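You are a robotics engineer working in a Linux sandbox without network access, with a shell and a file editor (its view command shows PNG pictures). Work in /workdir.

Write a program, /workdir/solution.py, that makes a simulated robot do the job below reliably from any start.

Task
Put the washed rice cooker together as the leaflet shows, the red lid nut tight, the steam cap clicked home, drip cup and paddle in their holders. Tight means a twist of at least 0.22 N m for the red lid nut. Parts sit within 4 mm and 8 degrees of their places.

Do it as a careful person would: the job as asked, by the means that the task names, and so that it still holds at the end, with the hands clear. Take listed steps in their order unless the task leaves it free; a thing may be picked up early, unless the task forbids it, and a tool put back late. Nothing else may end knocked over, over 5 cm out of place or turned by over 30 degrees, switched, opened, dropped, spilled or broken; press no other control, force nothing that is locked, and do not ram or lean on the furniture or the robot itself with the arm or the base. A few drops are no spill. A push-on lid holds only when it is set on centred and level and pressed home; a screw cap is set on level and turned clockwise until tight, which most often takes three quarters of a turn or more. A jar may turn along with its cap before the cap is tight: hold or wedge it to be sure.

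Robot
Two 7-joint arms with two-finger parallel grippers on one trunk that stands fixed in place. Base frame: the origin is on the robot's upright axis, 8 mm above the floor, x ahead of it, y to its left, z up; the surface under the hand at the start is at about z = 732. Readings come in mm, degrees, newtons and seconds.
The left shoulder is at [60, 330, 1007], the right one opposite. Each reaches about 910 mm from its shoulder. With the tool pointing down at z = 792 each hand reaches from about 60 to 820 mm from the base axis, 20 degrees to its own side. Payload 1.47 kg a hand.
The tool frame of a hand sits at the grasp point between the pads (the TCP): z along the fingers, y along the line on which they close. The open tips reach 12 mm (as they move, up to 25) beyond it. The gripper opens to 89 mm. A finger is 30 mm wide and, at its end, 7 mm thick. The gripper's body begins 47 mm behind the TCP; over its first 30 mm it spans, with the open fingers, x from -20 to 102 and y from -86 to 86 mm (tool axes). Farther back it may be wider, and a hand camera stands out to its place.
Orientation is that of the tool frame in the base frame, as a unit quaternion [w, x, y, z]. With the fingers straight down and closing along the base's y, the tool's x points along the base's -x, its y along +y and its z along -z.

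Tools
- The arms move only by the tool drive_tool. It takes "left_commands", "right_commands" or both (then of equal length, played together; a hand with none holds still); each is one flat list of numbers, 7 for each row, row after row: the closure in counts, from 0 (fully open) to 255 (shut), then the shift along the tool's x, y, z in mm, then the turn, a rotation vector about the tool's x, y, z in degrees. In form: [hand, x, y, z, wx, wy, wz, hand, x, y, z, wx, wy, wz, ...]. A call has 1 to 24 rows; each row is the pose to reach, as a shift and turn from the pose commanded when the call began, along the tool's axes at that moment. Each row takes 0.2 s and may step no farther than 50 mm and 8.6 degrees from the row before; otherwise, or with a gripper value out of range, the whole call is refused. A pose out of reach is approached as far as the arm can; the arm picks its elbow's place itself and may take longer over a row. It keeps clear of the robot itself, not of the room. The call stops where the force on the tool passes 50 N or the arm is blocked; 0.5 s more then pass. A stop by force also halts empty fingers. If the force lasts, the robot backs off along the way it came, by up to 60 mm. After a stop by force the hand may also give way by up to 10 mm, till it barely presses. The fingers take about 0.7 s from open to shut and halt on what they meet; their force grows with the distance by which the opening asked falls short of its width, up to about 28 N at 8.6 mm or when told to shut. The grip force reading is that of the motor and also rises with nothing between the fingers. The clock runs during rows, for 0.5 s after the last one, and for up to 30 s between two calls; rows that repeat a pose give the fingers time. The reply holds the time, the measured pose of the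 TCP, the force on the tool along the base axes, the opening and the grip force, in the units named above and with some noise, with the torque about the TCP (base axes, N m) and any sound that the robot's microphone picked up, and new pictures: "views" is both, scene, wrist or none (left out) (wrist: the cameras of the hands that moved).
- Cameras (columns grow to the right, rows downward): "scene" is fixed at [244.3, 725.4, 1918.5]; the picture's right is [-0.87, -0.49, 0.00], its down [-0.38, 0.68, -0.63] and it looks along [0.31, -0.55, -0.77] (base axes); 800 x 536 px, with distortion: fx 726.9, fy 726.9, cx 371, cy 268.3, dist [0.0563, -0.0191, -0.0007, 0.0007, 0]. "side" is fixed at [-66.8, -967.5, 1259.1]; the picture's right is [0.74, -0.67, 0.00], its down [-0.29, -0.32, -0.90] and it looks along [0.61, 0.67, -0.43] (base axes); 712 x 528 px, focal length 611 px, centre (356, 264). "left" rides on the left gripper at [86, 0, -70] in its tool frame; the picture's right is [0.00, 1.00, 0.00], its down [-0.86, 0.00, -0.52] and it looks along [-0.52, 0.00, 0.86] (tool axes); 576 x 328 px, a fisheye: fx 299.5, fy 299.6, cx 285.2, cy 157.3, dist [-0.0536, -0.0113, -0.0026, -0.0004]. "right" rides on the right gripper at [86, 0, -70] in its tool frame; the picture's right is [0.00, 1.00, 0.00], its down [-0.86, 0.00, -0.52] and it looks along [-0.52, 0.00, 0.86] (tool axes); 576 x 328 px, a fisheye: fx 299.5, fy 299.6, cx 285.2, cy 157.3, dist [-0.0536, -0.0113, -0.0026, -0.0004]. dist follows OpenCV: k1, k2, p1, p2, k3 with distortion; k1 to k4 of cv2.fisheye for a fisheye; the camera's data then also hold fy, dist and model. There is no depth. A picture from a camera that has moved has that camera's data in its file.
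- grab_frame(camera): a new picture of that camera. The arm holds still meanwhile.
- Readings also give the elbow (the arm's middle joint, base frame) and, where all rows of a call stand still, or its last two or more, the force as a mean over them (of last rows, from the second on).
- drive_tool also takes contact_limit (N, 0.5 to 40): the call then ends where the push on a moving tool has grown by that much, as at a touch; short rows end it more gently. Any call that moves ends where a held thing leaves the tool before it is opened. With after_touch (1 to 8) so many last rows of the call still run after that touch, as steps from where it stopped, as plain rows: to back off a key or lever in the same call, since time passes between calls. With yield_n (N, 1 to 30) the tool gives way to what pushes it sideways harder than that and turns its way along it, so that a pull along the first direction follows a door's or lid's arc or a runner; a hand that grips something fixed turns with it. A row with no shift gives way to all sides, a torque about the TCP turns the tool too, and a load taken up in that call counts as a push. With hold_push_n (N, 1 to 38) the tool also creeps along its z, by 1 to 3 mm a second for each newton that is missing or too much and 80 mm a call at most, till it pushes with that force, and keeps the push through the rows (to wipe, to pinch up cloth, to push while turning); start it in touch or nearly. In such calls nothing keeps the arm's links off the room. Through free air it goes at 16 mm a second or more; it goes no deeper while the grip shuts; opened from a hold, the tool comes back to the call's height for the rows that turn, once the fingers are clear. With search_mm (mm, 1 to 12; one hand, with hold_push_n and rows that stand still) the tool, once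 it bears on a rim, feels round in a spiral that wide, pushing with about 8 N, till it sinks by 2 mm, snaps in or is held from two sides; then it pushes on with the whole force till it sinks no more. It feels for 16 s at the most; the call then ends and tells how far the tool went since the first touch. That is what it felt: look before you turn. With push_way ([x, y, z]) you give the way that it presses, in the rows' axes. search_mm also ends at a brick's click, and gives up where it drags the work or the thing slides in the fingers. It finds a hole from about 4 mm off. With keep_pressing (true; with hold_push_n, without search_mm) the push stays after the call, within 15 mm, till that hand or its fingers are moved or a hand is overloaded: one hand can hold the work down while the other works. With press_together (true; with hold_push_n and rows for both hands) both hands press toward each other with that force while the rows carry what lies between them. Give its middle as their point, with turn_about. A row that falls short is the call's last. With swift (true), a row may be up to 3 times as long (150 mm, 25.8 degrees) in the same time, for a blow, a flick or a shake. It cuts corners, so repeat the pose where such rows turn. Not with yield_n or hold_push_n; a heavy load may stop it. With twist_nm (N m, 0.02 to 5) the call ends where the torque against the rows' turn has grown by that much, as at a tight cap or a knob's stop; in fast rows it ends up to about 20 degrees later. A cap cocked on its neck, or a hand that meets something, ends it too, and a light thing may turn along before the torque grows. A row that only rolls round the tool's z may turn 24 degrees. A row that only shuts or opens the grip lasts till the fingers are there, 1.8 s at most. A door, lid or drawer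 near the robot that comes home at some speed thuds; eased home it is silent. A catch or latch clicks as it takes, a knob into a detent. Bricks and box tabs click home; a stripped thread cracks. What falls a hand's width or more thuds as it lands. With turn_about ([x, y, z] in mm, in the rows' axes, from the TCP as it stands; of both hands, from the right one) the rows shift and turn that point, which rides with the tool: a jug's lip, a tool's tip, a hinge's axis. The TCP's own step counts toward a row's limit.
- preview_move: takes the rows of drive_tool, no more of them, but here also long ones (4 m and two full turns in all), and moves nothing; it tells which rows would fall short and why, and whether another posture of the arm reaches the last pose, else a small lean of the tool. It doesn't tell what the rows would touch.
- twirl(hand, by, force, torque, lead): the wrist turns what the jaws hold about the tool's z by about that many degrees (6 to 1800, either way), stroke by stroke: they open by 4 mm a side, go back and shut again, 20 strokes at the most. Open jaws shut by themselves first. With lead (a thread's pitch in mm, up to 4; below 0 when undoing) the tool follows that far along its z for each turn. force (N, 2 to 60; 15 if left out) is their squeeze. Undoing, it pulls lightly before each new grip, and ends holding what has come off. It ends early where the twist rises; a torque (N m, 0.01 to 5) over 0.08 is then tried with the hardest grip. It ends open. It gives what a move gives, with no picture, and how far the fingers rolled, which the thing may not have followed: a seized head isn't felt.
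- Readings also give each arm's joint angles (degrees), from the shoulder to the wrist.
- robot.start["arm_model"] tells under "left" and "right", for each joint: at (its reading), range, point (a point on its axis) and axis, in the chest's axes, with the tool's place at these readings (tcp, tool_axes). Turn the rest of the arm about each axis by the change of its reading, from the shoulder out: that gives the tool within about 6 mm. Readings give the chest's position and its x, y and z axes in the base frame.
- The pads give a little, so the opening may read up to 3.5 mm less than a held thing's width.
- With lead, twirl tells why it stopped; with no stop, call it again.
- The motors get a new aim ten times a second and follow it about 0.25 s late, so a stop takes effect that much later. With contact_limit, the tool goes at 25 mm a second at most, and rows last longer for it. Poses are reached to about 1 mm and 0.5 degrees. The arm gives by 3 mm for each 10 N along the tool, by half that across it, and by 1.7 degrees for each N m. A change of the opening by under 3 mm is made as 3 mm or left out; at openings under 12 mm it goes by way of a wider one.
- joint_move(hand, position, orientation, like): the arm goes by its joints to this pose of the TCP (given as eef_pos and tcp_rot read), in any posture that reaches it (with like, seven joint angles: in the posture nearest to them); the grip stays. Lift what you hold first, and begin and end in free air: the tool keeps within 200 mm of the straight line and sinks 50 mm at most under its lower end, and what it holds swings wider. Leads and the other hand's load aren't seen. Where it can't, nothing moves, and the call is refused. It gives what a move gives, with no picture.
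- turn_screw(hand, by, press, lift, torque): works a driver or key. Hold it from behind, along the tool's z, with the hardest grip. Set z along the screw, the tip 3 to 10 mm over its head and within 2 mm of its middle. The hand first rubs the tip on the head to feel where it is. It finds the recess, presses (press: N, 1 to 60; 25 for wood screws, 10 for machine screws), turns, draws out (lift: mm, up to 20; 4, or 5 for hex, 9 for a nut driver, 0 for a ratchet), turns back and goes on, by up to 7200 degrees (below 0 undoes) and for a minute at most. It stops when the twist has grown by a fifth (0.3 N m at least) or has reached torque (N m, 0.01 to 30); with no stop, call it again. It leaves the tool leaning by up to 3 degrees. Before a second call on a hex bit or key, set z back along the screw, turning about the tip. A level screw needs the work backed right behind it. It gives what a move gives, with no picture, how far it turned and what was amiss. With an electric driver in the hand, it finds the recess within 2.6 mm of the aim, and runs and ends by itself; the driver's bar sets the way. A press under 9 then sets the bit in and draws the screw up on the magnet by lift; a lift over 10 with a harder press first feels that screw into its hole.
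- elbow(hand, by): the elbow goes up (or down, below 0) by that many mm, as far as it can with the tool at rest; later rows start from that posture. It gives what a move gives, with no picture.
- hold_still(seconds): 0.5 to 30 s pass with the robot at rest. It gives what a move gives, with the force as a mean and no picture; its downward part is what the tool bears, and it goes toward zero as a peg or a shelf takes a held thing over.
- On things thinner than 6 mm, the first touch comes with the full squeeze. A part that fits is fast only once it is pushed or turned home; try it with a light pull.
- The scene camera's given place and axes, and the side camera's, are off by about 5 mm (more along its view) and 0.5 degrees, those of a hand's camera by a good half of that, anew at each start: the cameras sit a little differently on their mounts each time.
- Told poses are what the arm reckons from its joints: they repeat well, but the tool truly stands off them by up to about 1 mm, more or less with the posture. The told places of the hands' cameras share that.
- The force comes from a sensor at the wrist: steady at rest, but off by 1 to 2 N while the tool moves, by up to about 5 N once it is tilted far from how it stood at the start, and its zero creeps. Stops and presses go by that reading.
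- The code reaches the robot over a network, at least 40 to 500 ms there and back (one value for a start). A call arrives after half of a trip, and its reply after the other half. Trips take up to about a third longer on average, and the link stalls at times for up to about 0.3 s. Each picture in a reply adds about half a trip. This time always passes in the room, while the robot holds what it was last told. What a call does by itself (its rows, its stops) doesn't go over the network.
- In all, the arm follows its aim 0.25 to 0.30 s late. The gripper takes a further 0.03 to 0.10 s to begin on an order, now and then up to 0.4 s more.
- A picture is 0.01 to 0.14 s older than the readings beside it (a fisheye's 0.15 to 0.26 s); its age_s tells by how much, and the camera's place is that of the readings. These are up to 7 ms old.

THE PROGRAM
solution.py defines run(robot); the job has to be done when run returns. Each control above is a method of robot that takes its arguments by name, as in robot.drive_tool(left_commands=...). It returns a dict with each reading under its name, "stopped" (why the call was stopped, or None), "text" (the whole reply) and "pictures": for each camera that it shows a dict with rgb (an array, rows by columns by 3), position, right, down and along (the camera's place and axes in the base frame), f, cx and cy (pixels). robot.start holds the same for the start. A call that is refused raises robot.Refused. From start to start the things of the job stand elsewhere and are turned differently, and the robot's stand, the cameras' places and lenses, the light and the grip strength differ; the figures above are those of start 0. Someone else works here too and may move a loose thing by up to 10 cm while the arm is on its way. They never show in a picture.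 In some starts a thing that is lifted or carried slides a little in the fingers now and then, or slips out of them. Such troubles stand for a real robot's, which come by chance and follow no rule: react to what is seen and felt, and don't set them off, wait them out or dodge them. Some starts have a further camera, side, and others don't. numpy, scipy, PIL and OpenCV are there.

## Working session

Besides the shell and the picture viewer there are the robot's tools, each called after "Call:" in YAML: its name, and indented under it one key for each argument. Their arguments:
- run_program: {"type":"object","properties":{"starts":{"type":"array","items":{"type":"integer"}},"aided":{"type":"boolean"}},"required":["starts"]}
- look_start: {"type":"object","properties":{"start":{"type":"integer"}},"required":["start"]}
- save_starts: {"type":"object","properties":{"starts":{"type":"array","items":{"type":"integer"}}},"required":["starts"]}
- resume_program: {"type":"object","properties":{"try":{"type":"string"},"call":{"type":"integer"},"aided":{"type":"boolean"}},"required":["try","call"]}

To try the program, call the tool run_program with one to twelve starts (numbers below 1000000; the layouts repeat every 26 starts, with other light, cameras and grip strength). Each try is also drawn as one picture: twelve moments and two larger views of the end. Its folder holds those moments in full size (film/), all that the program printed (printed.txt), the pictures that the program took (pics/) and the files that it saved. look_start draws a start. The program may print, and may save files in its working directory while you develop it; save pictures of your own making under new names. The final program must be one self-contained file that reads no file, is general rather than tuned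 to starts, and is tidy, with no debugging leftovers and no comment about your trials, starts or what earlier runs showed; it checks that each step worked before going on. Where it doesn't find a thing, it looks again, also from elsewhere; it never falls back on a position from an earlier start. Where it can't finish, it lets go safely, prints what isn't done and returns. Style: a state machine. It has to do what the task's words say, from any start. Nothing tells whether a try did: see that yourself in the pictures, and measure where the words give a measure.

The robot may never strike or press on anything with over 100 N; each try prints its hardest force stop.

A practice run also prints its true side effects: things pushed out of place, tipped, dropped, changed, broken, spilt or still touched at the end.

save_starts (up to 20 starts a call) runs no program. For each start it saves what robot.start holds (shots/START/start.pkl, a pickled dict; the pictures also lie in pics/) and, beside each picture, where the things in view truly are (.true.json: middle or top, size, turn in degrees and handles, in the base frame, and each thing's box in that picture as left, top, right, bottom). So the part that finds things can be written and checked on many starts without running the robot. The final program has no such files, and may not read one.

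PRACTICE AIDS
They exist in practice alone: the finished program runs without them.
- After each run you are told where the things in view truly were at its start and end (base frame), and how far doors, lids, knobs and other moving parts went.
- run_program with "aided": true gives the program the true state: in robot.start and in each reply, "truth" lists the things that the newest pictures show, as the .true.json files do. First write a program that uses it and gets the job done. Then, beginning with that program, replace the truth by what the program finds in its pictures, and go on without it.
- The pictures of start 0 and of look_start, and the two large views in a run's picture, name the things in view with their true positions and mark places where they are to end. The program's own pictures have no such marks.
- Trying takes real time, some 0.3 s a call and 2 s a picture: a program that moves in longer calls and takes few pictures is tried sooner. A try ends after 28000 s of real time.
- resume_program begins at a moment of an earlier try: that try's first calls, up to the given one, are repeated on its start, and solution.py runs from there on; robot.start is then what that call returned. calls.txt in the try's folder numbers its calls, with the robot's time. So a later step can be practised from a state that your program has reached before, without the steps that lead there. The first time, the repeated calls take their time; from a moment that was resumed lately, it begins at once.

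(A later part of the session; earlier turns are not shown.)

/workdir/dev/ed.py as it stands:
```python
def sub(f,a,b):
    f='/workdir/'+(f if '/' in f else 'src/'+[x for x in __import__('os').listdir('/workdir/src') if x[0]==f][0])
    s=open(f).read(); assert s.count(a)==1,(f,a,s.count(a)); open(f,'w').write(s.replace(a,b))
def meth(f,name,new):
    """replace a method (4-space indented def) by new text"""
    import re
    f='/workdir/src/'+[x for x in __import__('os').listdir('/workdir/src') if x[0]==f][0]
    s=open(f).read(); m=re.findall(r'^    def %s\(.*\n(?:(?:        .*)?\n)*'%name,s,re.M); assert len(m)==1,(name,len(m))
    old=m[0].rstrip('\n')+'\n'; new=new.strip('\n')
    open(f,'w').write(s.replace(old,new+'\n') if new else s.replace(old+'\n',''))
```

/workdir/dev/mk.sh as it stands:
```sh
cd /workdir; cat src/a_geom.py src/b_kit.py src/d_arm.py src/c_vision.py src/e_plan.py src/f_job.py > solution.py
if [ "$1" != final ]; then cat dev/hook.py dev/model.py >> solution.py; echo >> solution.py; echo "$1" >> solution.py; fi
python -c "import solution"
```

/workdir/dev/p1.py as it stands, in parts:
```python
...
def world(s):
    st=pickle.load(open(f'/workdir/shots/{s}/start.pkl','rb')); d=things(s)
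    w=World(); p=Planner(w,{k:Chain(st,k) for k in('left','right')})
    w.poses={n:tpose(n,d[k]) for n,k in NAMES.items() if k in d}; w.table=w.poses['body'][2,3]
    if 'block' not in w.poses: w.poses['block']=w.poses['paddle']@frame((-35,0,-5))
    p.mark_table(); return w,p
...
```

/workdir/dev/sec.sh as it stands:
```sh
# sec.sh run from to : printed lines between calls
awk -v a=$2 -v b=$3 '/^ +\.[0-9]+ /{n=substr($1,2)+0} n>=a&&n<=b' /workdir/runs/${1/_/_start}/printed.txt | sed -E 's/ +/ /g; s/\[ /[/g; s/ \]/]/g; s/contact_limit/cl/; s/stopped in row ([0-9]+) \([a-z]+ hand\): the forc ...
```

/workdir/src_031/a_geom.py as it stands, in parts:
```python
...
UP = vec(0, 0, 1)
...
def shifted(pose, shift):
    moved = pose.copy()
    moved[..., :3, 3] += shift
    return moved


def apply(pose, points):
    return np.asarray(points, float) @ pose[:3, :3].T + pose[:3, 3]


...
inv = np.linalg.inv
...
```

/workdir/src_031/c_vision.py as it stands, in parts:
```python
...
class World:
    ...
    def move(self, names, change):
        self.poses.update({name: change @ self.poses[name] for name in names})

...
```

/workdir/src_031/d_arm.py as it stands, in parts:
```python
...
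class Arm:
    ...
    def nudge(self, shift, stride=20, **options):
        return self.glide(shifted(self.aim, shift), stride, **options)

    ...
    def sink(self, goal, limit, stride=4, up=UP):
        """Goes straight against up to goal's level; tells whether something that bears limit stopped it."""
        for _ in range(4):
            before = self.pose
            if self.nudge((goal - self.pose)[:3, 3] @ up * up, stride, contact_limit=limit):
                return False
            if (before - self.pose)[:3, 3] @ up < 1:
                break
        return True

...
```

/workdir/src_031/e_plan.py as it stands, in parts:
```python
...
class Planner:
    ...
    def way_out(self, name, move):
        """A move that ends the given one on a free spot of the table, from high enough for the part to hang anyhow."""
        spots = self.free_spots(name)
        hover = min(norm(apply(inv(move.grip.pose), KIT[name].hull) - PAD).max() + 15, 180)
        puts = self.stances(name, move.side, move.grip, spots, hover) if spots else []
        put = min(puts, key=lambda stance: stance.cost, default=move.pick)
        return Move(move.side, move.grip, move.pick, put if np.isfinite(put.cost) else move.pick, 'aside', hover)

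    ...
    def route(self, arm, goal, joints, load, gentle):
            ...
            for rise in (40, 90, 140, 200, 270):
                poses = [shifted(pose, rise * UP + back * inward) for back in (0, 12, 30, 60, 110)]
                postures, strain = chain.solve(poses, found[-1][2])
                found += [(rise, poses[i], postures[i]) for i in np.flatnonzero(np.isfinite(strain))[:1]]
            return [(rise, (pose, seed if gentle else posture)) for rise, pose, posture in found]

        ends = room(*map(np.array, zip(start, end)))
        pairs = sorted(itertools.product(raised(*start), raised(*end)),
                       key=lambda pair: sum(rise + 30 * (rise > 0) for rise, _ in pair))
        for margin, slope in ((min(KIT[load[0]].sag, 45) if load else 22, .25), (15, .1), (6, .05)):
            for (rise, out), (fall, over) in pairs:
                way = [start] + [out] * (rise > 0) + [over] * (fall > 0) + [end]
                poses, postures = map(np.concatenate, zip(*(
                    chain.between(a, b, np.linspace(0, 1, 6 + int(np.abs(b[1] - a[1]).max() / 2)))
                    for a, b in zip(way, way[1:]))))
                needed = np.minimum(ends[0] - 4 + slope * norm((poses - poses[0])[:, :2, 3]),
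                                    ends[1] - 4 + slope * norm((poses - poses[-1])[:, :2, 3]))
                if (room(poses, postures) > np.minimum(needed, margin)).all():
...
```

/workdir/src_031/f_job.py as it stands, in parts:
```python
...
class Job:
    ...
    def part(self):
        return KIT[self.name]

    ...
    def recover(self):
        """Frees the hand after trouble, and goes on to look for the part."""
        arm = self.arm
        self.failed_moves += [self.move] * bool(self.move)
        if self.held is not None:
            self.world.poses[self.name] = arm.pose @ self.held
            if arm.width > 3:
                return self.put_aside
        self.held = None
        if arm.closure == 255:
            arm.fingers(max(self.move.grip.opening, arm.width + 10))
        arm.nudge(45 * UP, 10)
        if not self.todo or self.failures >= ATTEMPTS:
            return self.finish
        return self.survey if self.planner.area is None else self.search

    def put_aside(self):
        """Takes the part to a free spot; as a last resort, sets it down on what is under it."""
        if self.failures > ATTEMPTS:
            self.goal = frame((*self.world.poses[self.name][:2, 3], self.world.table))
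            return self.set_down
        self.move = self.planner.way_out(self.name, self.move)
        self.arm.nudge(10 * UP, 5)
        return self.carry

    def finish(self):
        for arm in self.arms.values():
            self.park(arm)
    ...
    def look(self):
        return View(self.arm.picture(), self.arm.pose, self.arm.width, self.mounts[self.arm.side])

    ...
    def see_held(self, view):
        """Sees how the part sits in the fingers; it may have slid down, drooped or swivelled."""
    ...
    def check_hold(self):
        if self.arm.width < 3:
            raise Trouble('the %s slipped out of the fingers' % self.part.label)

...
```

```bash
cd /workdir; bash dev/sec.sh 031_29 26 135 190
```

```text
 .26 r J [23 44 -1 73 -36 33 57] [797.5 -76.8 929.8] F [0.6 -0.8 0.9] T0.04 w 88.8 
 track approach pot 0.94 d [0.2 -1.3 0.2] [0 0 -0.] err [-0.5 -1.7 -0.3] yaw -0.1 tilt 0.0/0 | prior err [-0.7 -0.4 -0.5] yaw -0.1 tilt 0.0/0
== grasp ['pot'] call 28 t 47 cpu 11
 .29 r [180 0 0 0 0 0 -0.] [797.5 -76.9 929.3] F [0.4 -0.9 0.9] T0.05 w 26.0 
 .30 r [180 -8. 1.2 35. 0 0 0.] [813. -80.8 897.9] F [0.2 -1.2 0.8] T0.09 w 26.0 
 .31 r [180 -19. 0 22.6 0 0 0.] {'cl': 4} [813.4 -80.5 868.] F [1.1 -1.1 0.5] T0.08 w 26.0 
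 .32 r [180 -4.9 0 5.8 0 0 0.] {'cl': 3} [813.1 -80.7 865.7] F [0.5 -1.6 1.5] T0.09 w 26.0 TOUCH7
 .33 r [180 -3.4 0 4.1 0 0 0.] {'cl': 3} [813.1 -80.5 865.7] F [0.1 -1.5 1.4] T0.08 w 26.0 TOUCH5
 .34 r [180 0 0 0 0 0 0.] [812.1 -80.3 865.7] F [0.5 -1.2 1.2] T0.07 w 26.0 
 .35 r [255. 0 0 0 0 0 -0.] [812. -80 865.8] F [1. 0.1 0.8] T-0.01 w 12.8 
 .36 r [255. 22.6 -26.8 -28.8 -9.1 0 -7.8] [815.3 -53.9 900.4] F [0.8 -0.8 -3.4] T0.03 w 13.2 
 .37 r [255. 31.3 10.4 -37.6 0 0 -0.] [814.9 -53.5 952.2] F [0.6 -0.8 -3.3] T0.04 w 13.2 
== carry ['pot'] call 37 t 64 cpu 11
 .38 r [255. -27.6 305.4 -138.3 0.8 0.3 -0.9] [662.8 -313.6 1100.9] F [0.9 -0.5 -4.] T0.01 w 14.0 
 .39 r [255. -25.1 -8.3 30 0 0 0.] {'cl': 8} [663.1 -314.1 1061.3] F [0.8 -0.8 -3.8] T0.03 w 14.0 
== align ['pot'] call 39 t 72 cpu 11
 track see_held pot 0.42 d [-0.9 0.8 3.2] [-1.7 -4.1 -0.1] err [-2.6 2.7 6.6] yaw -1.7 tilt 13.9/17 | prior err [-1.2 5.6 11.2] yaw 0.1 tilt 12.1/17
 hunt pot 0.90 err [-0.6 -1.9 0.] yaw -0.5 tilt 17.5/17
 track sight body 0.66 d [0.8 0.6 0.] [0 0 -0.3] err [0 -0.3 0.1] yaw -0.2 tilt 0.0/0 | prior err [-0.9 -0.8 0.] yaw 0.1 tilt 0.0/0
 .42 r [255. -1.6 0.7 0.8 4.3 0.3 3.3] [662.1 -315.6 1059.6] F [0.8 -1.4 -3.6] T0.09 w 14.5 
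 track see_held pot 0.90 d [-0.4 0 0.2] [-0.6 -0.2 -0.7] err [-0.7 -1.7 0.] yaw -0.1 tilt 13.1/13 | prior err [0.2 -0.5 1.8] yaw -0.2 tilt 12.2/13
 track sight body 0.65 d [0 0.1 -0.] [0 0 -0.1] err [0 -0.2 0.] yaw -0.3 tilt 0.0/0 | prior err [0 -0.3 0.1] yaw -0.2 tilt 0.0/0
== lower ['pot'] call 44 t 77 cpu 11
 .45 r [255. -16.3 -2.9 19.6 0.5 0.2 0.8] [662.8 -315.4 1034.1] F [1.2 -0.9 -3.8] T0.00 w 15.5 
 .46 r [255. -4.6 -0.7 5.4 0 0 -0.] {'cl': 3} [662.6 -313.8 1028.7] F [0.5 -0.4 -3.2] T0.05 w 15.2 TOUCH4
 .47 r [255. -1.1 -0.2 1.3 0 0 0.] {'cl': 3} [662.6 -315.3 1028.9] F [1. -0.6 -2.8] T0.08 w 15.2 TOUCH1
 .48 r [255. 11.2 1.1 -11.5 0.1 -0.2 0.1] [663.3 -315. 1043.6] F [0.6 -1.4 0.7] T0.08 w 0.0 stopped in row 4 (right hand): the held thing left the tool; the comma
== align ['pot'] call 48 t 83 cpu 11
 track see_held pot 0.18 d [0.8 -0.2 0.8] [-0.6 -1.9 -0.4] err [-2.8 2.3 58.] yaw -2.6 tilt 12.4/33 | prior err [-1.7 2.9 59.] yaw -2.4 tilt 11.6/33
 hunt pot 0.46 err [-5.8 -18.7 19.7] yaw -3.8 tilt 25.2/33
 hunt pot 0.47 err [-4.6 -23. 21.6] yaw -2.8 tilt 27.9/33
 track sight body 0.88 d [-0.2 -0.7 -0.1] [0 0 0.3] err [-0.3 -0.9 -0.] yaw -0.0 tilt 0.0/0 | prior err [0 -0.2 0.] yaw -0.3 tilt 0.0/0
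 .51 r [255. 12.4 8.9 -17.3 10.8 2.5 7.4] [660.5 -321.7 1065.6] F [0.3 -1.3 1.4] T0.10 w 0.0 
 track see_held pot 0.21 d [-1. -0.1 -0.1] [-0.3 0.4 0.1] err [-1.9 2. 58.8] yaw -2.3 tilt 12.0/33 | prior err [-2.1 2.1 59.6] yaw -2.0 tilt 11.8/33
 hunt pot 0.47 err [-5.1 -26.9 23.9] yaw -2.3 tilt 26.7/33
 hunt pot 0.48 err [-5.2 -27.2 24.3] yaw -2.3 tilt 26.8/33
 track sight body 0.84 d [0.2 0.4 0.2] [0 0 -0.] err [-0.1 -0.5 0.1] yaw -0.0 tilt 0.0/0 | prior err [-0.3 -0.9 -0.] yaw -0.0 tilt 0.0/0
 .54 r [255. 9.3 3.8 -12.4 11.1 0.8 9.8] [658.7 -327.3 1080.3] F [-0.1 -1.2 0.2] T0.09 w 0.0 
 track see_held pot 0.16 d [1.3 0 0.1] [0.2 -0.5 0.8] err [-0.7 2.8 61.6] yaw -2.4 tilt 11.4/33 | prior err [-1. 1.8 59.7] yaw -2.2 tilt 12.1/33
 hunt pot 0.23 err [1.4 2.9 61.1] yaw -3.1 tilt 11.5/33
 hunt pot 0.37 err [-56. 8.5 97.] yaw -3.8 tilt 28.2/33
Trouble: the inner pot does not sit in the fingers as it should
== recover ['pot'] call 56 t 96 cpu 18
 .57 r [180 0 0 0 0 0 -0.] [658.8 -327.4 1080.3] F [-0.3 -1.2 0.5] T0.09 w 26.0 
 .58 r [180 28.7 -17.3 -30 0 0 -0.] [658.1 -327.3 1125.7] F [-0.1 -1. 0.3] T0.07 w 26.0 
== search ['pot'] call 58 t 101 cpu 18
 .59 r J [8 15 0 100 0 43 0] [687. -242.9 1002.7] F [0.3 -0.3 0.4] T0.00 w 26.0 
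 .60 r [0 0 0 0 0 0 -0.] [686.4 -242.6 1002.3] F [-0.6 0.8 -0.4] T-0.01 w 88.5 
 .63 r J [33 -3 3 114 -60 65 98] [571.8 -160.4 1103.1] F [1.5 -1.3 1.] T0.00 w 88.8 
 .64 r J [32 6 3 124 -71 56 118] [571.5 -160.6 962.4] F [1.8 -1.3 1.2] T-0.03 w 88.8 
 .67 r J [8 -8 0 159 -1 -26 1] [545.5 -263. 963.5] F [-0.1 -1.3 0.3] T0.11 w 88.8 
 track follow body 0.68 d [0.1 -0.4 -0.5] [0 0 0.] err [-0.1 -1. -0.4] yaw 0.0 tilt 0.0/0 | prior err [-0.1 -0.5 0.1] yaw -0.0 tilt 0.0/0
 track follow block 0.90 d [-0.6 -0.8 0.1] [0 0 0.1] err [-0.7 -0.5 -0.4] yaw 0.3 tilt 0.0/0 stale | prior err [-0.1 0.3 -0.5] yaw 0.2 tilt 0.0/0 stale
 track sight pot 0.24 d [0.8 -0.4 -0.2] [0 0 -0.5] err [-2.3 -9.7 -61.6] yaw -0.5 tilt 0.0/28 | prior err [-3. -9.2 -61.4] yaw -0.0 tilt 0.0/28
 find pot 0.52 err [-0.5 -2.6 -3.4] yaw -0.6 tilt 24.7/28 propped
 .70 r J [6 -16 1 157 -1 -17 1] [545.6 -262.7 1003.2] F [-0.1 -1.4 0.9] T0.13 w 88.8 
 .71 r J [12 46 -2 52 2 60 -1] [803.9 -178.8 1002.6] F [0 -0.1 0.6] T-0.01 w 88.8 
 .74 r J [-20 -39 0 139 0 60 -1] [399.7 -460.2 1079.9] F [0.6 -0.3 0.6] T-0.01 w 88.8 
 .75 l J [15 60 4 44 54 59 -85] [775.4 -43.4 962.9] F [0.1 0.3 -0.7] T0.00 w 88.8 
 .78 l J [34 38 1 113 1 -38 -1] [648.2 -75.3 926.2] F [-0.5 -0.1 -0.1] T0.03 w 88.8 
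 track follow body 0.67 d [-0.4 0.2 -0.7] [0 0 0.1] err [-0.4 -0.3 -0.6] yaw 0.1 tilt 0.0/0 | prior err [-0.1 -0.5 0.1] yaw -0.0 tilt 0.0/0
 track sight pot 0.27 d [1. -1.7 0.9] [0 0 0.2] err [-2.3 -10.9 -60.4] yaw 0.2 tilt 0.0/28 | prior err [-3. -9.2 -61.4] yaw -0.0 tilt 0.0/28
 find pot 0.81 err [-0.8 -0.2 -0.7] yaw 23.3 tilt 28.3/28 propped
== plan ['pot'] call 80 t 140 cpu 31
 .81 l J [-22 -38 0 138 1 60 -2] [401.2 459.7 1080.7] F [0 0.3 -0.3] T0.00 w 88.8 
 move right seat w 12 lean 30 cost 7.9 [26. 27. 0 94. -29. 52. 18.] [19. 25. -1. 105. -30 26. 50.]
== approach ['pot'] call 81 t 151 cpu 33
 .82 r J [29 23 0 90 -27 61 16] [641.2 -97.8 981.2] F [1.5 -0.3 0.7] T-0.04 w 88.8 
 track approach pot 0.72 d [0.1 -1.3 0.5] [0 0 0.5] err [-0.6 -1.5 -0.2] yaw 23.8 tilt 28.3/28 | prior err [-0.8 -0.2 -0.7] yaw 23.3 tilt 28.3/28
== grasp ['pot'] call 84 t 156 cpu 33
 .85 r [180 0 0 0 0 0 0.] [640.9 -96. 981.1] F [0.9 -0.3 0.5] T-0.02 w 26.0 
 .86 r [180 -4.1 1.3 37.4 0.1 0.2 -0.5] [650.2 -109. 947.5] F [1.2 -0.2 0.7] T-0.05 w 26.0 
 .87 r [180 -6.6 0 31.6 0 0 0.] {'cl': 4} [655.1 -120.3 917.9] F [1.6 0.3 2.2] T-0.01 w 26.0 
 .88 r [255. 0 0 0 0 0 0.] [655. -120.2 916.8] F [0.5 -0.2 0.6] T-0.01 w 0.0 
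Trouble: the fingers did not close on the inner pot
== recover ['pot'] call 88 t 163 cpu 33
 .89 r [180 0 0 0 0 0 0.] [655.1 -120.2 916.9] F [0.8 -0.3 0.7] T-0.02 w 26.0 
 .90 r [180 8.5 16.8 -40.9 0 0 0.] [654.5 -120.1 961.9] F [0.5 -0.5 0.3] T0.01 w 26.0 
== search ['pot'] call 90 t 166 cpu 33
 .91 r J [28 27 1 55 -23 88 2] [655. -120.2 1161.9] F [0.7 -0.5 0.4] T-0.01 w 26.0 
 .92 r J [7 13 -1 102 0 42 0] [679.8 -259.9 1002.4] F [0.8 -1.1 0.1] T0.04 w 26.0 
 .93 r [0 0 0 0 0 0 -0.] [680.2 -259.1 1003.] F [0.2 -0.8 0.5] T0.04 w 88.8 
 .96 r J [7 12 -1 97 0 49 0] [680.2 -259. 1042.4] F [0 -0.4 1.] T0.01 w 88.8 
 .97 r J [29 -2 5 120 -63 61 105] [567.2 -173.9 1053.6] F [1.4 -1.2 1.3] T-0.01 w 88.8 
 .98 r J [29 5 5 125 -71 56 118] [567.7 -173.8 962.6] F [1.5 -1.3 0.7] T0.01 w 88.8 
 .101 r J [4 -10 3 161 -1 -26 1] [539. -275. 962.4] F [0.5 -1.2 0.7] T0.14 w 88.8 
 track follow body 0.67 d [0.1 -0.5 -0.6] [0 0 0.1] err [-0.1 -1.1 -0.4] yaw 0.1 tilt 0.0/0 | prior err [-0.1 -0.5 0.1] yaw -0.0 tilt 0.0/0
 track follow block 0.87 d [-0.3 -0.6 0.1] [0 0 0.1] err [-0.4 -0.3 -0.4] yaw 0.3 tilt 0.0/0 stale | prior err [-0.1 0.3 -0.5] yaw 0.2 tilt 0.0/0 stale
 track sight pot 0.27 d [0.4 0.6 -0.6] [0 0 -0.7] err [-2.5 -7.6 -58.9] yaw -0.7 tilt 0.0/23 | prior err [-3. -8.2 -58.4] yaw -0.0 tilt 0.0/23
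 find pot 0.89 err [-0.3 -1.6 -0.5] yaw -2.1 tilt 22.9/23 propped
== plan ['pot'] call 103 t 183 cpu 40
 move right seat w 12 lean 30 cost 8.5 [11. 16. -1. 100 -36. 51. 33.] [-1. 15. 0 122. -14. 14. 19.]
== approach ['pot'] call 103 t 183 cpu 41
 .104 r J [5 -17 1 159 -2 -17 2] [538.7 -275.9 1003.] F [0.2 -1.4 0.5] T0.15 w 88.8 
 .105 r J [14 14 0 93 -33 61 30] [671.5 -275.6 1054.2] F [1.3 -0.6 0.6] T-0.04 w 88.8 
 track approach pot 0.90 d [-0.1 0.4 0.1] [0 0 -0.1] err [-0.5 -1.2 -0.4] yaw -2.2 tilt 22.9/23 | prior err [-0.3 -1.6 -0.5] yaw -2.1 tilt 22.9/23
== grasp ['pot'] call 107 t 196 cpu 41
 .108 r [180 0 0 0 0 0 0.] [671.3 -275.6 1054.4] F [1.4 -0.5 0.9] T-0.06 w 25.5 
 .109 r [180 -5.5 -0.3 36.5 0 0 0.1] [679.5 -290.5 1021.9] F [1.5 -0.3 1.2] T-0.08 w 25.5 
 .110 r [180 -13.5 0 29.8 0 0 -0.] {'cl': 4} [677.5 -301.8 991.5] F [1.5 -0.2 1.3] T-0.06 w 25.5 TOUCH9
 .111 r [180 -0.1 0 0.2 0 0 -0.] {'cl': 4} [677.5 -301.7 991.4] F [1.3 -0.4 1.2] T-0.06 w 25.5 
 .112 r [180 0.3 0.3 0.2 0 0 -0.] [677.8 -302.6 991.4] F [1.4 0.2 1.1] T-0.06 w 25.5 
 .113 r [255. 0 0 0 0 0 -0.] [677.7 -302.4 991.4] F [1.1 0.5 0.7] T-0.10 w 13.2 
 .114 r [255. 20.5 0.1 -45.6 0 0 -0.] [680.8 -283.5 1036.9] F [1.3 -0.5 -3.7] T-0.05 w 13.2 
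== carry ['pot'] call 114 t 208 cpu 41
 .115 r [255. -3.2 39.1 -12.8 9.2 5.7 4.7] [668. -314.9 1062.] F [0.8 -0.7 -3.6] T0.01 w 13.2 
== align ['pot'] call 115 t 210 cpu 41
 track see_held pot 0.85 d [0.6 -0.2 3.1] [-1.1 -0.5 -0.5] err [0.5 -0.5 -0.8] yaw 0.7 tilt 13.5/14 | prior err [-1. 1.5 3.3] yaw 0.9 tilt 12.3/14
 track sight body 0.75 d [-0.2 -0.3 0.1] [0 0 -0.1] err [-0.3 -0.7 0.2] yaw -0.1 tilt 0.0/0 | prior err [-0.1 -0.5 0.1] yaw -0.0 tilt 0.0/0
== lower ['pot'] call 117 t 211 cpu 42
 .118 r [255. -16.2 -5.4 23.1 1. 0.5 0.6] [665. -315.1 1033.4] F [0.5 -0.7 -4.] T0.03 w 13.2 
 .119 r [255. 0.2 -0.3 0 0.3 -0.1 0.1] [665.9 -315.1 1033.3] F [1.2 -0.9 -3.9] T0.00 w 13.5 
 .120 r [255. -0.2 -0.1 -0.2 0 0 0.] [665.8 -315. 1033.1] F [0.9 -1. -4.] T0.03 w 13.5 
 .121 r [255. -3.8 -1.4 6.5 0 0 0.] {'cl': 3} [665.7 -315.3 1025.9] F [1.1 -0.7 -3.8] T0.00 w 13.5 
 .122 r [255. -37.6 14.3 64.7 10.1 0.2 6.] {'cl': 6} [662.2 -341.3 954.6] F [0.8 0.5 -3.1] T0.10 w 13.5 
 .123 r [255. -24.7 1.3 42.1 0 0 -0.] {'cl': 3} [662.1 -342.5 906.3] F [0.5 -1. -1.7] T0.00 w 13.2 
 .124 r [255. -7.8 0.4 13.4 0 0 -0.] {'cl': 3} [662.4 -342.7 905.3] F [0.6 -0.5 -1.1] T0.05 w 13.2 TOUCH4
 .125 r [255. -7.3 0.4 12.5 0 0 -0.] {'cl': 3} [662.5 -342.6 905.4] F [0.3 -0.5 -1.2] T0.03 w 13.2 TOUCH4
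 .126 r [255. -6.4 0.4 10.8 0 0 -0.] {'cl': 7} [662.7 -342.7 905.4] F [0 -0.3 -1.3] T0.08 w 13.2 TOUCH5
== release ['pot'] call 126 t 229 cpu 42
 .127 r [180 0 0 0 0 0 -0.] [662.8 -342.8 905.6] F [0.3 -1. 0.8] T0.06 w 26.0 
 .128 r [180 24.3 -1.5 -41.4 0 0 -0.] [662.1 -341.5 953.2] F [0 -0.5 0.6] T0.01 w 26.0 
== check ['pot'] call 128 t 232 cpu 42
 track sight body 0.93 d [0.2 -0.3 -0.4] [0 0 0.] err [-0.2 -1.1 -0.2] yaw -0.1 tilt 0.0/0 | prior err [-0.3 -0.7 0.2] yaw -0.1 tilt 0.0/0
 track sight pot 0.96 d [-0.3 1.8 -0.] [0 0 -0.3] err [-0.2 -1.2 -0.3] yaw -0.4 tilt 0.0/0 | prior err [-0.3 0.6 -0.3] yaw -0.1 tilt 0.0/0
== advance ['pot'] call 130 t 233 cpu 42
The inner pot is in place.
== plan [] call 130 t 233 cpu 42
== finish [] call 130 t 233 cpu 42
 .131 r J [-20 -39 0 139 0 60 -1] [399.7 -460.6 1080.] F [0.6 -0.5 0.5] T0.00 w 26.0 
END [] t235 insert 278.0/0 gasket 334.3/0 plate 323.2/0 lid 512.4/0 nut 473.6/0 cap 562.4/0 pin 509.3/0 weight 410.1/0 paddle 628.0/1 cup 553.4/0
----------------------------------------------------------------------------------------------------------------------------------------------------------------------------------------------
```

```bash
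cd /workdir; bash dev/sec.sh 031_12 33 50 190; cat dev/ed.py; cat dev/rep.py
```

```text
 .33 l [180 0.1 -0.1 0.3 0 0 0.] [858.4 217. 898.7] F [0 0.3 -0.2] T-0.01 w 26.1 
 .34 l [180 0.1 0.3 -0.2 0 0 -0.] [858.5 216.9 899.1] F [-0.2 0.2 -0.3] T0.00 w 26.1 
 .35 l [180 -0.1 0.2 0 0 0 0.] [857.6 216.1 899.2] F [0 0.5 -0.1] T-0.04 w 26.1 
 .36 l [180 -18.7 0 22.3 0 0 0.] {'cl': 4} [857.7 216.5 870.6] F [-0.4 0 0.2] T0.02 w 26.1 
 .37 l [180 -5.5 0 6.6 0 0 -0.] {'cl': 3} [858.1 216.2 867.4] F [0 0.4 0.8] T-0.01 w 26.1 TOUCH7
 .38 l [180 -3.4 0 4.1 0 0 0.] {'cl': 3} [858.2 216.2 867.4] F [-0.2 0.4 0.9] T-0.02 w 26.1 TOUCH5
 .39 l [180 0 0 0 0 0 0.] [858.2 216.2 867.4] F [-0.5 0.3 0.4] T-0.01 w 26.1 
 .40 l [255. 0 0 0 0 0 0.] [858.3 216. 867.5] F [-0.3 -0.1 0.2] T0.01 w 12.9 
 .41 l [255. 23.6 26.7 -27.9 9.2 0 7.7] [855.6 189.5 905.] F [0 0.4 -4.6] T-0.02 w 13.2 
 .42 l [255. 31.4 -10.4 -37.5 0 0 -0.] [855.7 189.4 953.6] F [-0.3 0.2 -4.6] T-0.01 w 13.2 
== carry ['pot'] call 42 t 87 cpu 15
 .43 l [255. 25.2 114.5 -203.4 -0.7 -3. -0.1] [732.2 51.2 1097.7] F [-0.6 0.1 -4.6] T0.00 w 13.2 
 .44 l [255. -4.6 64.4 -230.9 3.5 2. -3.5] [581.6 -34.6 1264.4] F [0.1 0.3 -4.1] T-0.01 w 13.5 
 .45 l [255. -48.2 102.6 198.1 0 0 0.] {'cl': 8} [672.3 -97. 1063.2] F [-0.4 0.4 -4.4] T-0.04 w 13.5 
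== align ['pot'] call 45 t 105 cpu 15
 track see_held pot 0.96 d [-0.2 0.1 0.4] [1.8 0.7 0.7] err [-0.7 0.1 -0.5] yaw -0.4 tilt 13.9/14 | prior err [-2.5 -2.4 2.8] yaw -0.9 tilt 12.0/14
 track sight body 0.50 d [0.5 -0.3 0.1] [0 0 -0.5] err [0.1 0 -0.] yaw -0.7 tilt 0.0/0 | prior err [-0.5 0.2 -0.1] yaw -0.2 tilt 0.0/0
== lower ['pot'] call 47 t 107 cpu 15
 .48 l [255. -19.1 5.8 22.8 -1.8 -0.7 -0.7] [671.4 -96.4 1032.7] F [-0.8 0.4 -4.5] T-0.03 w 13.5 
 .49 l [255. 0.6 -0.6 -0.4 -0.1 0.2 -0.] [671.6 -96.3 1034.2] F [-0.5 0.1 -4.5] T0.00 w 13.5 
 .50 l [255. -0.5 -0.3 0.2 0 0 -0.] [671.6 -95.7 1033.5] F [-0.3 0.3 -4.7] T-0.02 w 13.5 
def sub(f,a,b):
    f='/workdir/'+(f if '/' in f else 'src/'+[x for x in __import__('os').listdir('/workdir/src') if x[0]==f][0])
    s=open(f).read(); assert s.count(a)==1,(f,a,s.count(a)); open(f,'w').write(s.replace(a,b))
def meth(f,name,new):
    """replace a method (4-space indented def) by new text"""
    import re
    f='/workdir/src/'+[x for x in __import__('os').listdir('/workdir/src') if x[0]==f][0]
    s=open(f).read(); m=re.findall(r'^    def %s\(.*\n(?:(?:        .*)?\n)*'%name,s,re.M); assert len(m)==1,(name,len(m))
    old=m[0].rstrip('\n')+'\n'; new=new.strip('\n')
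    open(f,'w').write(s.replace(old,new+'\n') if new else s.replace(old+'\n',''))
"""compact report of runs: python rep.py 020 [-t]"""
import sys,glob,re
for d in sorted(glob.glob('/workdir/runs/%s*'%sys.argv[1])):
    L=open(d+'/printed.txt').read().split('\n'); o=[]; part=None; last=None; st=''
    for l in L:
        m=re.match(r"== (\w+) \[(.*?)\] call (\d+)",l)
        if m:
            s,p,c=m[1],m[2].strip("'"),int(m[3])
            if last and last[0] in('lower','run_down','tighten') and c-last[1]>(12 if last[0]=='lower' else 60 if last[0]=='run_down' else 20): o.append('%s:%d'%(last[0],c-last[1]))
            if p!=part: o.append('|'+p); part=p
            if s not in 'survey plan approach grasp carry align lower release advance take_nut run_down tighten centre click finish check set_down inspect leave_nut press_cap look_again'.split(): o.append(s.upper())
            last=(s,c)
        elif l.startswith('   move'): w=l.split(); o.append(w[1][0]+w[6]+('>' if w[2]=='relay' else ''))
        elif l.startswith('   track'):
            w=l.split(); m=re.search(r'\] err \[(.*?)\] yaw (\S+) tilt (\S+)/(\d+)( stale)?',l)
            e=[float(x) for x in m[1].split()] if m and not m[5] else [0,0,0]
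            bad=max(abs(x) for x in e)
            if last[0]!='search' and ((float(w[3])<.55 and not (w[1]=='sight' and last[0]=='align' and part in('plate','lid'))) or bad>2.2): o.append('(%s %s %s e%.1f)'%(last[0][:4],w[2],w[3],bad))
        elif l.startswith('Trouble') or 'Error' in l or 'REFUSED' in l or l.startswith('Not') or l.startswith('not'): o.append('<<%s>>'%l.strip()[:110])
        elif l.startswith('END'): o.append(l)
    print(d.split('/')[-1],' '.join(o))
```

```bash
cd /workdir/dev; cat > /tmp/e.py <<'EOF'
from ed import *
sub('e','''                       key=lambda pair: sum(rise + 30 * (rise > 0) for rise, _ in pair))''',
'''                       key=lambda pair: sum(rise + 30 * (rise > 0) for rise, _ in pair)
                       + 2 * bool(load) * max(pose[2, 3] for _, (pose, _) in pair))''')
meth('f','put_aside','''
    def put_aside(self):
        """Takes the part to a free spot; if that has failed already, sets it down on what is under it."""
        if self.move.kind == 'aside':
            pose = self.world.poses[self.name] @ inv(self.part.slant)
            self.goal = shifted(pose, (self.world.table - apply(pose, self.part.hull)[:, 2].min()) * UP)
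            return self.set_down
        self.move = self.planner.way_out(self.name, self.move)
        self.arm.nudge(10 * UP, 5)
        return self.carry
''')
sub('f','''        for _ in range(4):
            view = self.look()
            self.see_held(view)
''','''        for _ in range(4):
            view = self.look()
            self.check_hold()
            self.see_held(view)
''')
EOF
PYTHONPATH=. python /tmp/e.py; cd ..; bash dev/mk.sh
```

```text
(no output)
```

Call:
run_program:
  starts: [49,50,51,54,55,56,57,58,59,60]
  aided: true

```text
start 49: the program ran to its end; ended at 1057 s after 620 calls; force stops 0; side effects: none; picture: runs/032_start49/film.png
truly, at the start (base frame, mm): rice cooker body middle [679.0, -32.0, 818.0], turned -85.0 degrees; inner pot middle [917.0, 228.0, 800.0], turned -57.0 degrees; steaming insert middle [524.0, 192.0, 775.0], turned -96.0 degrees; grey sealing gasket middle [581.0, -308.0, 751.0], turned -91.0 degrees; steel pressure plate middle [887.0, -272.0, 770.0], turned -85.0 degrees; cream lid shell middle [706.0, -535.0, 764.0], turned -95.0 degrees; pressure weight middle [665.0, 384.0, 757.0], turned -76.0 degrees; red float pin middle [479.0, 455.0, 764.0], turned -87.0 degrees; drip cup middle [845.0, -442.0, 768.0], turned -63.0 degrees; rice paddle middle [554.0, 434.0, 831.0], turned -87.0 degrees; red lid nut middle [657.0, 278.0, 756.0], turned -69.0 degrees; black steam cap middle [486.0, 411.0, 766.0], turned -87.0 degrees; draining block middle [520.0, 432.0, 765.0], turned -87.0 degrees
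truly, at the end (base frame, mm): rice cooker body middle [679.0, -32.0, 818.0], turned -85.0 degrees; inner pot middle [688.0, -33.0, 835.0], turned -86.0 degrees; steaming insert middle [689.0, -33.0, 814.0], turned -121.0 degrees; grey sealing gasket middle [689.0, -33.0, 874.0], turned -42.0 degrees; steel pressure plate middle [698.0, -32.0, 901.0], turned -85.0 degrees; cream lid shell middle [688.0, -32.0, 904.0], turned -85.0 degrees; pressure weight middle [741.0, -28.0, 925.0], turned -175.0 degrees; red float pin middle [696.0, 21.0, 903.0], turned -174.0 degrees; drip cup middle [676.0, 94.0, 818.0], turned 96.0 degrees; rice paddle middle [698.0, -167.0, 856.0], turned 5.0 degrees; red lid nut middle [688.0, -33.0, 920.0], turned -133.0 degrees; black steam cap middle [705.0, -83.0, 909.0], turned 139.0 degrees; draining block middle [520.0, 432.0, 765.0], turned -87.0 degrees
-------------------------------------------------------------------------------------------------------------------------------------------------------------------------------------------------------------------------------------------------------------------------------------------------------------------------------------------------------------------------------------------------------------------------------------------------------------------------------------------------------------------------------------------------------------------------------------------------------------------------------------------------------------------------------------------------------------------------------------------------------------------------------------------------------------------------------------------------------------------------------------------------------------------------------------------------------------------------------------------------------------------------------------------------------------------------------------------------------------------------------------------------------------------------------------------------------------------------------------------------------------------------------------------------------------------------------------------------------------------------------------------------------------------------------------------------------------------------------------------------------------------------------------------------------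--------------------------------------------------------------------------------------------------------------------------------------------------------------------------------------------------------------------------------------------------------------------------------------------------------------------------------------------------------------------------------------------------------------------------------------------------------------------------------------------------------------------------------------------------------------------------------------------------------------------------------------------------------------------------------------------------------------------------------------------------------------------------------------------------------------------------------------------------------------------------------------------------------------------------------------------------------------------------------------------------------------------------------------------

start 50: the program ran to its end; ended at 1090 s after 592 calls; force stops 0; side effects: none; picture: runs/032_start50/film.png
truly, at the start (base frame, mm): rice cooker body middle [709.0, -108.0, 819.0], turned -89.0 degrees; inner pot middle [824.0, 177.0, 800.0], turned -107.0 degrees; steaming insert middle [604.0, 144.0, 775.0], turned -86.0 degrees; grey sealing gasket middle [581.0, -387.0, 751.0], turned -75.0 degrees; steel pressure plate middle [825.0, -363.0, 771.0], turned -90.0 degrees; cream lid shell middle [683.0, -609.0, 764.0], turned -88.0 degrees; pressure weight middle [641.0, 269.0, 758.0], turned -76.0 degrees; red float pin middle [509.0, 387.0, 764.0], turned -95.0 degrees; drip cup middle [891.0, -491.0, 768.0], turned -98.0 degrees; rice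 paddle middle [580.0, 355.0, 832.0], turned -95.0 degrees; red lid nut middle [461.0, 217.0, 756.0], turned -93.0 degrees; black steam cap middle [510.0, 342.0, 767.0], turned -95.0 degrees
truly, at the end (base frame, mm): rice cooker body middle [709.0, -108.0, 819.0], turned -89.0 degrees; inner pot middle [718.0, -110.0, 835.0], turned -90.0 degrees; steaming insert middle [717.0, -108.0, 814.0], turned -116.0 degrees; grey sealing gasket middle [718.0, -109.0, 874.0], turned -15.0 degrees; steel pressure plate middle [727.0, -109.0, 902.0], turned -91.0 degrees; cream lid shell middle [718.0, -109.0, 904.0], turned -91.0 degrees; pressure weight middle [770.0, -109.0, 926.0], turned 163.0 degrees; red float pin middle [731.0, -57.0, 903.0], turned -46.0 degrees; drip cup middle [717.0, 18.0, 818.0], turned -89.0 degrees; rice paddle middle [720.0, -243.0, 857.0], turned 1.0 degrees; red lid nut middle [718.0, -109.0, 920.0], turned -151.0 degrees; black steam cap middle [729.0, -161.0, 909.0], turned -76.0 degrees; draining block middle [546.0, 358.0, 765.0], turned -95.0 degrees
-----------------------------------------------------------------------------------------------------------------------------------------------------------------------------------------------------------------------------------------------------------------------------------------------------------------------------------------------------------------------------------------------------------------------------------------------------------------------------------------------------------------------------------------------------------------------------------------------------------------------------------------------------------------------------------------------------------------------------------------------------------------------------------------------------------------------------------------------------------------------------------------------------------------------------------------------------------------------------------------------------------------------------------------------------------------------------------------------------------------------------------------------------------------------------------------------------------------------------------------------------------------------------------------------------------------------------------------------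----------------------------------------------------------------------------------------------------------------------------------------------------------------------------------------------------------------------------------------------------------------------------------------------------------------------------------------------------------------------------------------------------------------------------------------------------------------------------------------------------------------------------------------------------------------------------------------------------------------------------------------------------------------------------------------------------------------------------------------------------------------------------------------------------------------------------------------------------------------------------------------------------------------------------------------------------------------------------------------------------------------------------------------------------------------------------------------------------------------------------------------------------------------------------------------------------------------------------------------------------

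start 51: the program ran to its end; ended at 869 s after 503 calls; force stops 0; side effects: none; picture: runs/032_start51/film.png
truly, at the start (base frame, mm): rice cooker body middle [674.0, -115.0, 814.0], turned -92.0 degrees; inner pot middle [842.0, 174.0, 796.0], turned -103.0 degrees; steaming insert middle [600.0, 123.0, 771.0], turned -98.0 degrees; grey sealing gasket middle [583.0, -389.0, 747.0], turned -93.0 degrees; steel pressure plate middle [829.0, -369.0, 766.0], turned -94.0 degrees; cream lid shell middle [659.0, -624.0, 760.0], turned -73.0 degrees; pressure weight middle [655.0, 230.0, 753.0], turned -91.0 degrees; red float pin middle [597.0, 413.0, 760.0], turned -107.0 degrees; drip cup middle [864.0, -547.0, 764.0], turned -100.0 degrees; rice paddle middle [660.0, 367.0, 827.0], turned -107.0 degrees; red lid nut middle [509.0, 271.0, 752.0], turned -77.0 degrees; black steam cap middle [589.0, 368.0, 763.0], turned -107.0 degrees; draining block middle [628.0, 377.0, 761.0], turned -107.0 degrees
truly, at the end (base frame, mm): rice cooker body middle [674.0, -115.0, 814.0], turned -92.0 degrees; inner pot middle [683.0, -116.0, 831.0], turned -94.0 degrees; steaming insert middle [682.0, -115.0, 810.0], turned -131.0 degrees; grey sealing gasket middle [682.0, -116.0, 870.0], turned -51.0 degrees; steel pressure plate middle [691.0, -117.0, 897.0], turned -93.0 degrees; cream lid shell middle [682.0, -117.0, 900.0], turned -93.0 degrees; pressure weight middle [735.0, -120.0, 921.0], turned -124.0 degrees; red float pin middle [696.0, -66.0, 899.0], turned -79.0 degrees; drip cup middle [687.0, 11.0, 814.0], turned -92.0 degrees; rice paddle middle [678.0, -251.0, 852.0], turned -2.0 degrees; red lid nut middle [682.0, -117.0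, 916.0], turned -134.0 degrees; black steam cap middle [691.0, -170.0, 905.0], turned 132.0 degrees; draining block middle [628.0, 377.0, 761.0], turned -107.0 degrees
-----------------------------------------------------------------------------------------------------------------------------------------------------------------------------------------------------------------------------------------------------------------------------------------------------------------------------------------------------------------------------------------------------------------------------------------------------------------------------------------------------------------------------------------------------------------------------------------------------------------------------------------------------------------------------------------------------------------------------------------------------------------------------------------------------------------------------------------------------------------------------------------------------------------------------------------------------------------------------------------------------------------------------------------------------------------------------------------------------------------------------------------------------------------------------------------------------------------------------------------------------------------------------------------------------------------------------------------------------------------------------------------------------------------------------------------------------------------------------------------------------------------------------------------------------------------------------------------------------------------------------------------------------------------------------------------------------------------------------------------------------------------------------------------------------------------------------------------------------------------------------------------------------------------------------------------------------------------------------------------------------------------------------------------------------------------------------------------------------------------------------------------------------------------------------------------------------------------------------------------------------------------------------------------------------------------------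----------------------------------------------------------------------------------------------------------------------------------------------------------------------------------------------------------------------------------------------------------------------------

start 54: the program ran to its end; ended at 1023 s after 551 calls; force stops 1, the hardest at 334 N; side effects: none; picture: runs/032_start54/film.png
truly, at the start (base frame, mm): rice cooker body middle [662.0, -161.0, 810.0], turned -97.0 degrees; inner pot middle [917.0, 109.0, 791.0], turned -78.0 degrees; steaming insert middle [692.0, 68.0, 766.0], turned -97.0 degrees; grey sealing gasket middle [506.0, -419.0, 742.0], turned -106.0 degrees; steel pressure plate middle [810.0, -452.0, 762.0], turned -97.0 degrees; cream lid shell middle [584.0, -658.0, 755.0], turned -93.0 degrees; pressure weight middle [755.0, 161.0, 748.0], turned -107.0 degrees; red float pin middle [622.0, 324.0, 755.0], turned -78.0 degrees; drip cup middle [768.0, -633.0, 759.0], turned -79.0 degrees; rice paddle middle [699.0, 315.0, 823.0], turned -78.0 degrees; red lid nut middle [555.0, 138.0, 747.0], turned -66.0 degrees; black steam cap middle [636.0, 281.0, 758.0], turned -78.0 degrees; draining block middle [666.0, 308.0, 756.0], turned -78.0 degrees
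truly, at the end (base frame, mm): rice cooker body middle [663.0, -161.0, 810.0], turned -97.0 degrees; inner pot middle [669.0, -164.0, 826.0], turned -98.0 degrees; steaming insert middle [672.0, -165.0, 805.0], turned -172.0 degrees; grey sealing gasket middle [670.0, -164.0, 865.0], turned -83.0 degrees; steel pressure plate middle [680.0, -165.0, 893.0], turned -98.0 degrees; cream lid shell middle [670.0, -164.0, 895.0], turned -98.0 degrees; pressure weight middle [722.0, -171.0, 916.0], turned -175.0 degrees; red float pin middle [688.0, -115.0, 894.0], turned -54.0 degrees; drip cup middle [687.0, -37.0, 809.0], turned 83.0 degrees; rice paddle middle [654.0, -297.0, 848.0], turned -7.0 degrees; red lid nut middle [671.0, -164.0, 911.0], turned -98.0 degrees; black steam cap middle [674.0, -217.0, 900.0], turned 127.0 degrees
---------------------------------------------------------------------------------------------------------------------------------------------------------------------------------------------------------------------------------------------------------------------------------------------------------------------------------------------------------------------------------------------------------------------------------------------------------------------------------------------------------------------------------------------------------------------------------------------------------------------------------------------------------------------------------------------------------------------------------------------------------------------------------------------------------------------------------------------------------------------------------------------------------------------------------------------------------------------------------------------------------------------------------------------------------------------------------------------------------------------------------------------------------------------------------------------------------------------------------------------------------------------------------------------------------------------------------------------------------------------------------------------------------------------------------------------------------------------------------------------------------------------------------------------------------------------------------------------------------------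------------------------------------------------------------------------------------------------------------------------------------------------------------------------------------------------------------------------------------------------------------------------------------------------------------------------------------------------------------------------------------------------------------------------------------------------------------------------------------------------------------------------------------------------------------------------------------------------------------------------------------------------------------------------------------------------------------------------------------------------------------------------------------------------------------------------------------------------------------------------------------------------------------------------------------------------------------------------------------

start 55: the program ran to its end; ended at 863 s after 484 calls; force stops 0; side effects: none; picture: runs/032_start55/film.png
truly, at the start (base frame, mm): rice cooker body middle [674.0, -238.0, 817.0], turned -98.0 degrees; inner pot middle [835.0, 19.0, 799.0], turned -99.0 degrees; steaming insert middle [614.0, 25.0, 774.0], turned -106.0 degrees; grey sealing gasket middle [469.0, -468.0, 750.0], turned -101.0 degrees; steel pressure plate middle [776.0, -526.0, 769.0], turned -99.0 degrees; cream lid shell middle [514.0, -705.0, 763.0], turned -100.0 degrees; pressure weight middle [693.0, 123.0, 756.0], turned -71.0 degrees; red float pin middle [602.0, 288.0, 763.0], turned -95.0 degrees; drip cup middle [690.0, -666.0, 767.0], turned -73.0 degrees; rice paddle middle [674.0, 257.0, 830.0], turned -95.0 degrees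; red lid nut middle [539.0, 179.0, 755.0], turned -109.0 degrees; black steam cap middle [604.0, 243.0, 766.0], turned -95.0 degrees
truly, at the end (base frame, mm): rice cooker body middle [674.0, -238.0, 817.0], turned -98.0 degrees; inner pot middle [685.0, -242.0, 834.0], turned -98.0 degrees; steaming insert middle [683.0, -243.0, 813.0], turned -114.0 degrees; grey sealing gasket middle [684.0, -243.0, 873.0], turned -65.0 degrees; steel pressure plate middle [693.0, -243.0, 900.0], turned -98.0 degrees; cream lid shell middle [683.0, -242.0, 903.0], turned -98.0 degrees; pressure weight middle [736.0, -249.0, 924.0], turned -109.0 degrees; red float pin middle [702.0, -192.0, 902.0], turned -144.0 degrees; drip cup middle [700.0, -115.0, 817.0], turned 82.0 degrees; rice paddle middle [664.0, -374.0, 855.0], turned -8.0 degrees; red lid nut middle [683.0, -242.0, 919.0], turned -161.0 degrees; black steam cap middle [688.0, -295.0, 908.0], turned 172.0 degrees
----------------------------------------------------------------------------------------------------------------------------------------------------------------------------------------------------------------------------------------------------------------------------------------------------------------------------------------------------------------------------------------------------------------------------------------------------------------------------------------------------------------------------------------------------------------------------------------------------------------------------------------------------------------------------------------------------------------------------------------------------------------------------------------------------------------------------------------------------------------------------------------------------------------------------------------------------------------------------------------------------------------------------------------------------------------------------------------------------------------------------------------------------------------------------------------------------------------------------------------------------------------------------------------------------------------------------------------------------------------------------------------------------------------------------------------------------------------------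-----------------------------------------------------------------------------------------------------------------------------------------------------------------------------------------------------------------------------------------------------------------------------------------------------------------------------------------------------------------------------------------------------------------------------------------------------------------------------------------------------------------------------------------------------------------------------------------------------------------------------------------------------------------------------------------------------------------------------------------------------------------------------------------------------------------------------------------------------------------------------------------------------------------------------------------------------------------------------------------------------------------------------------------------------------------------------------------------------------------------------

start 56: the program ran to its end; ended at 755 s after 489 calls; force stops 0; side effects: none; picture: runs/032_start56/film.png
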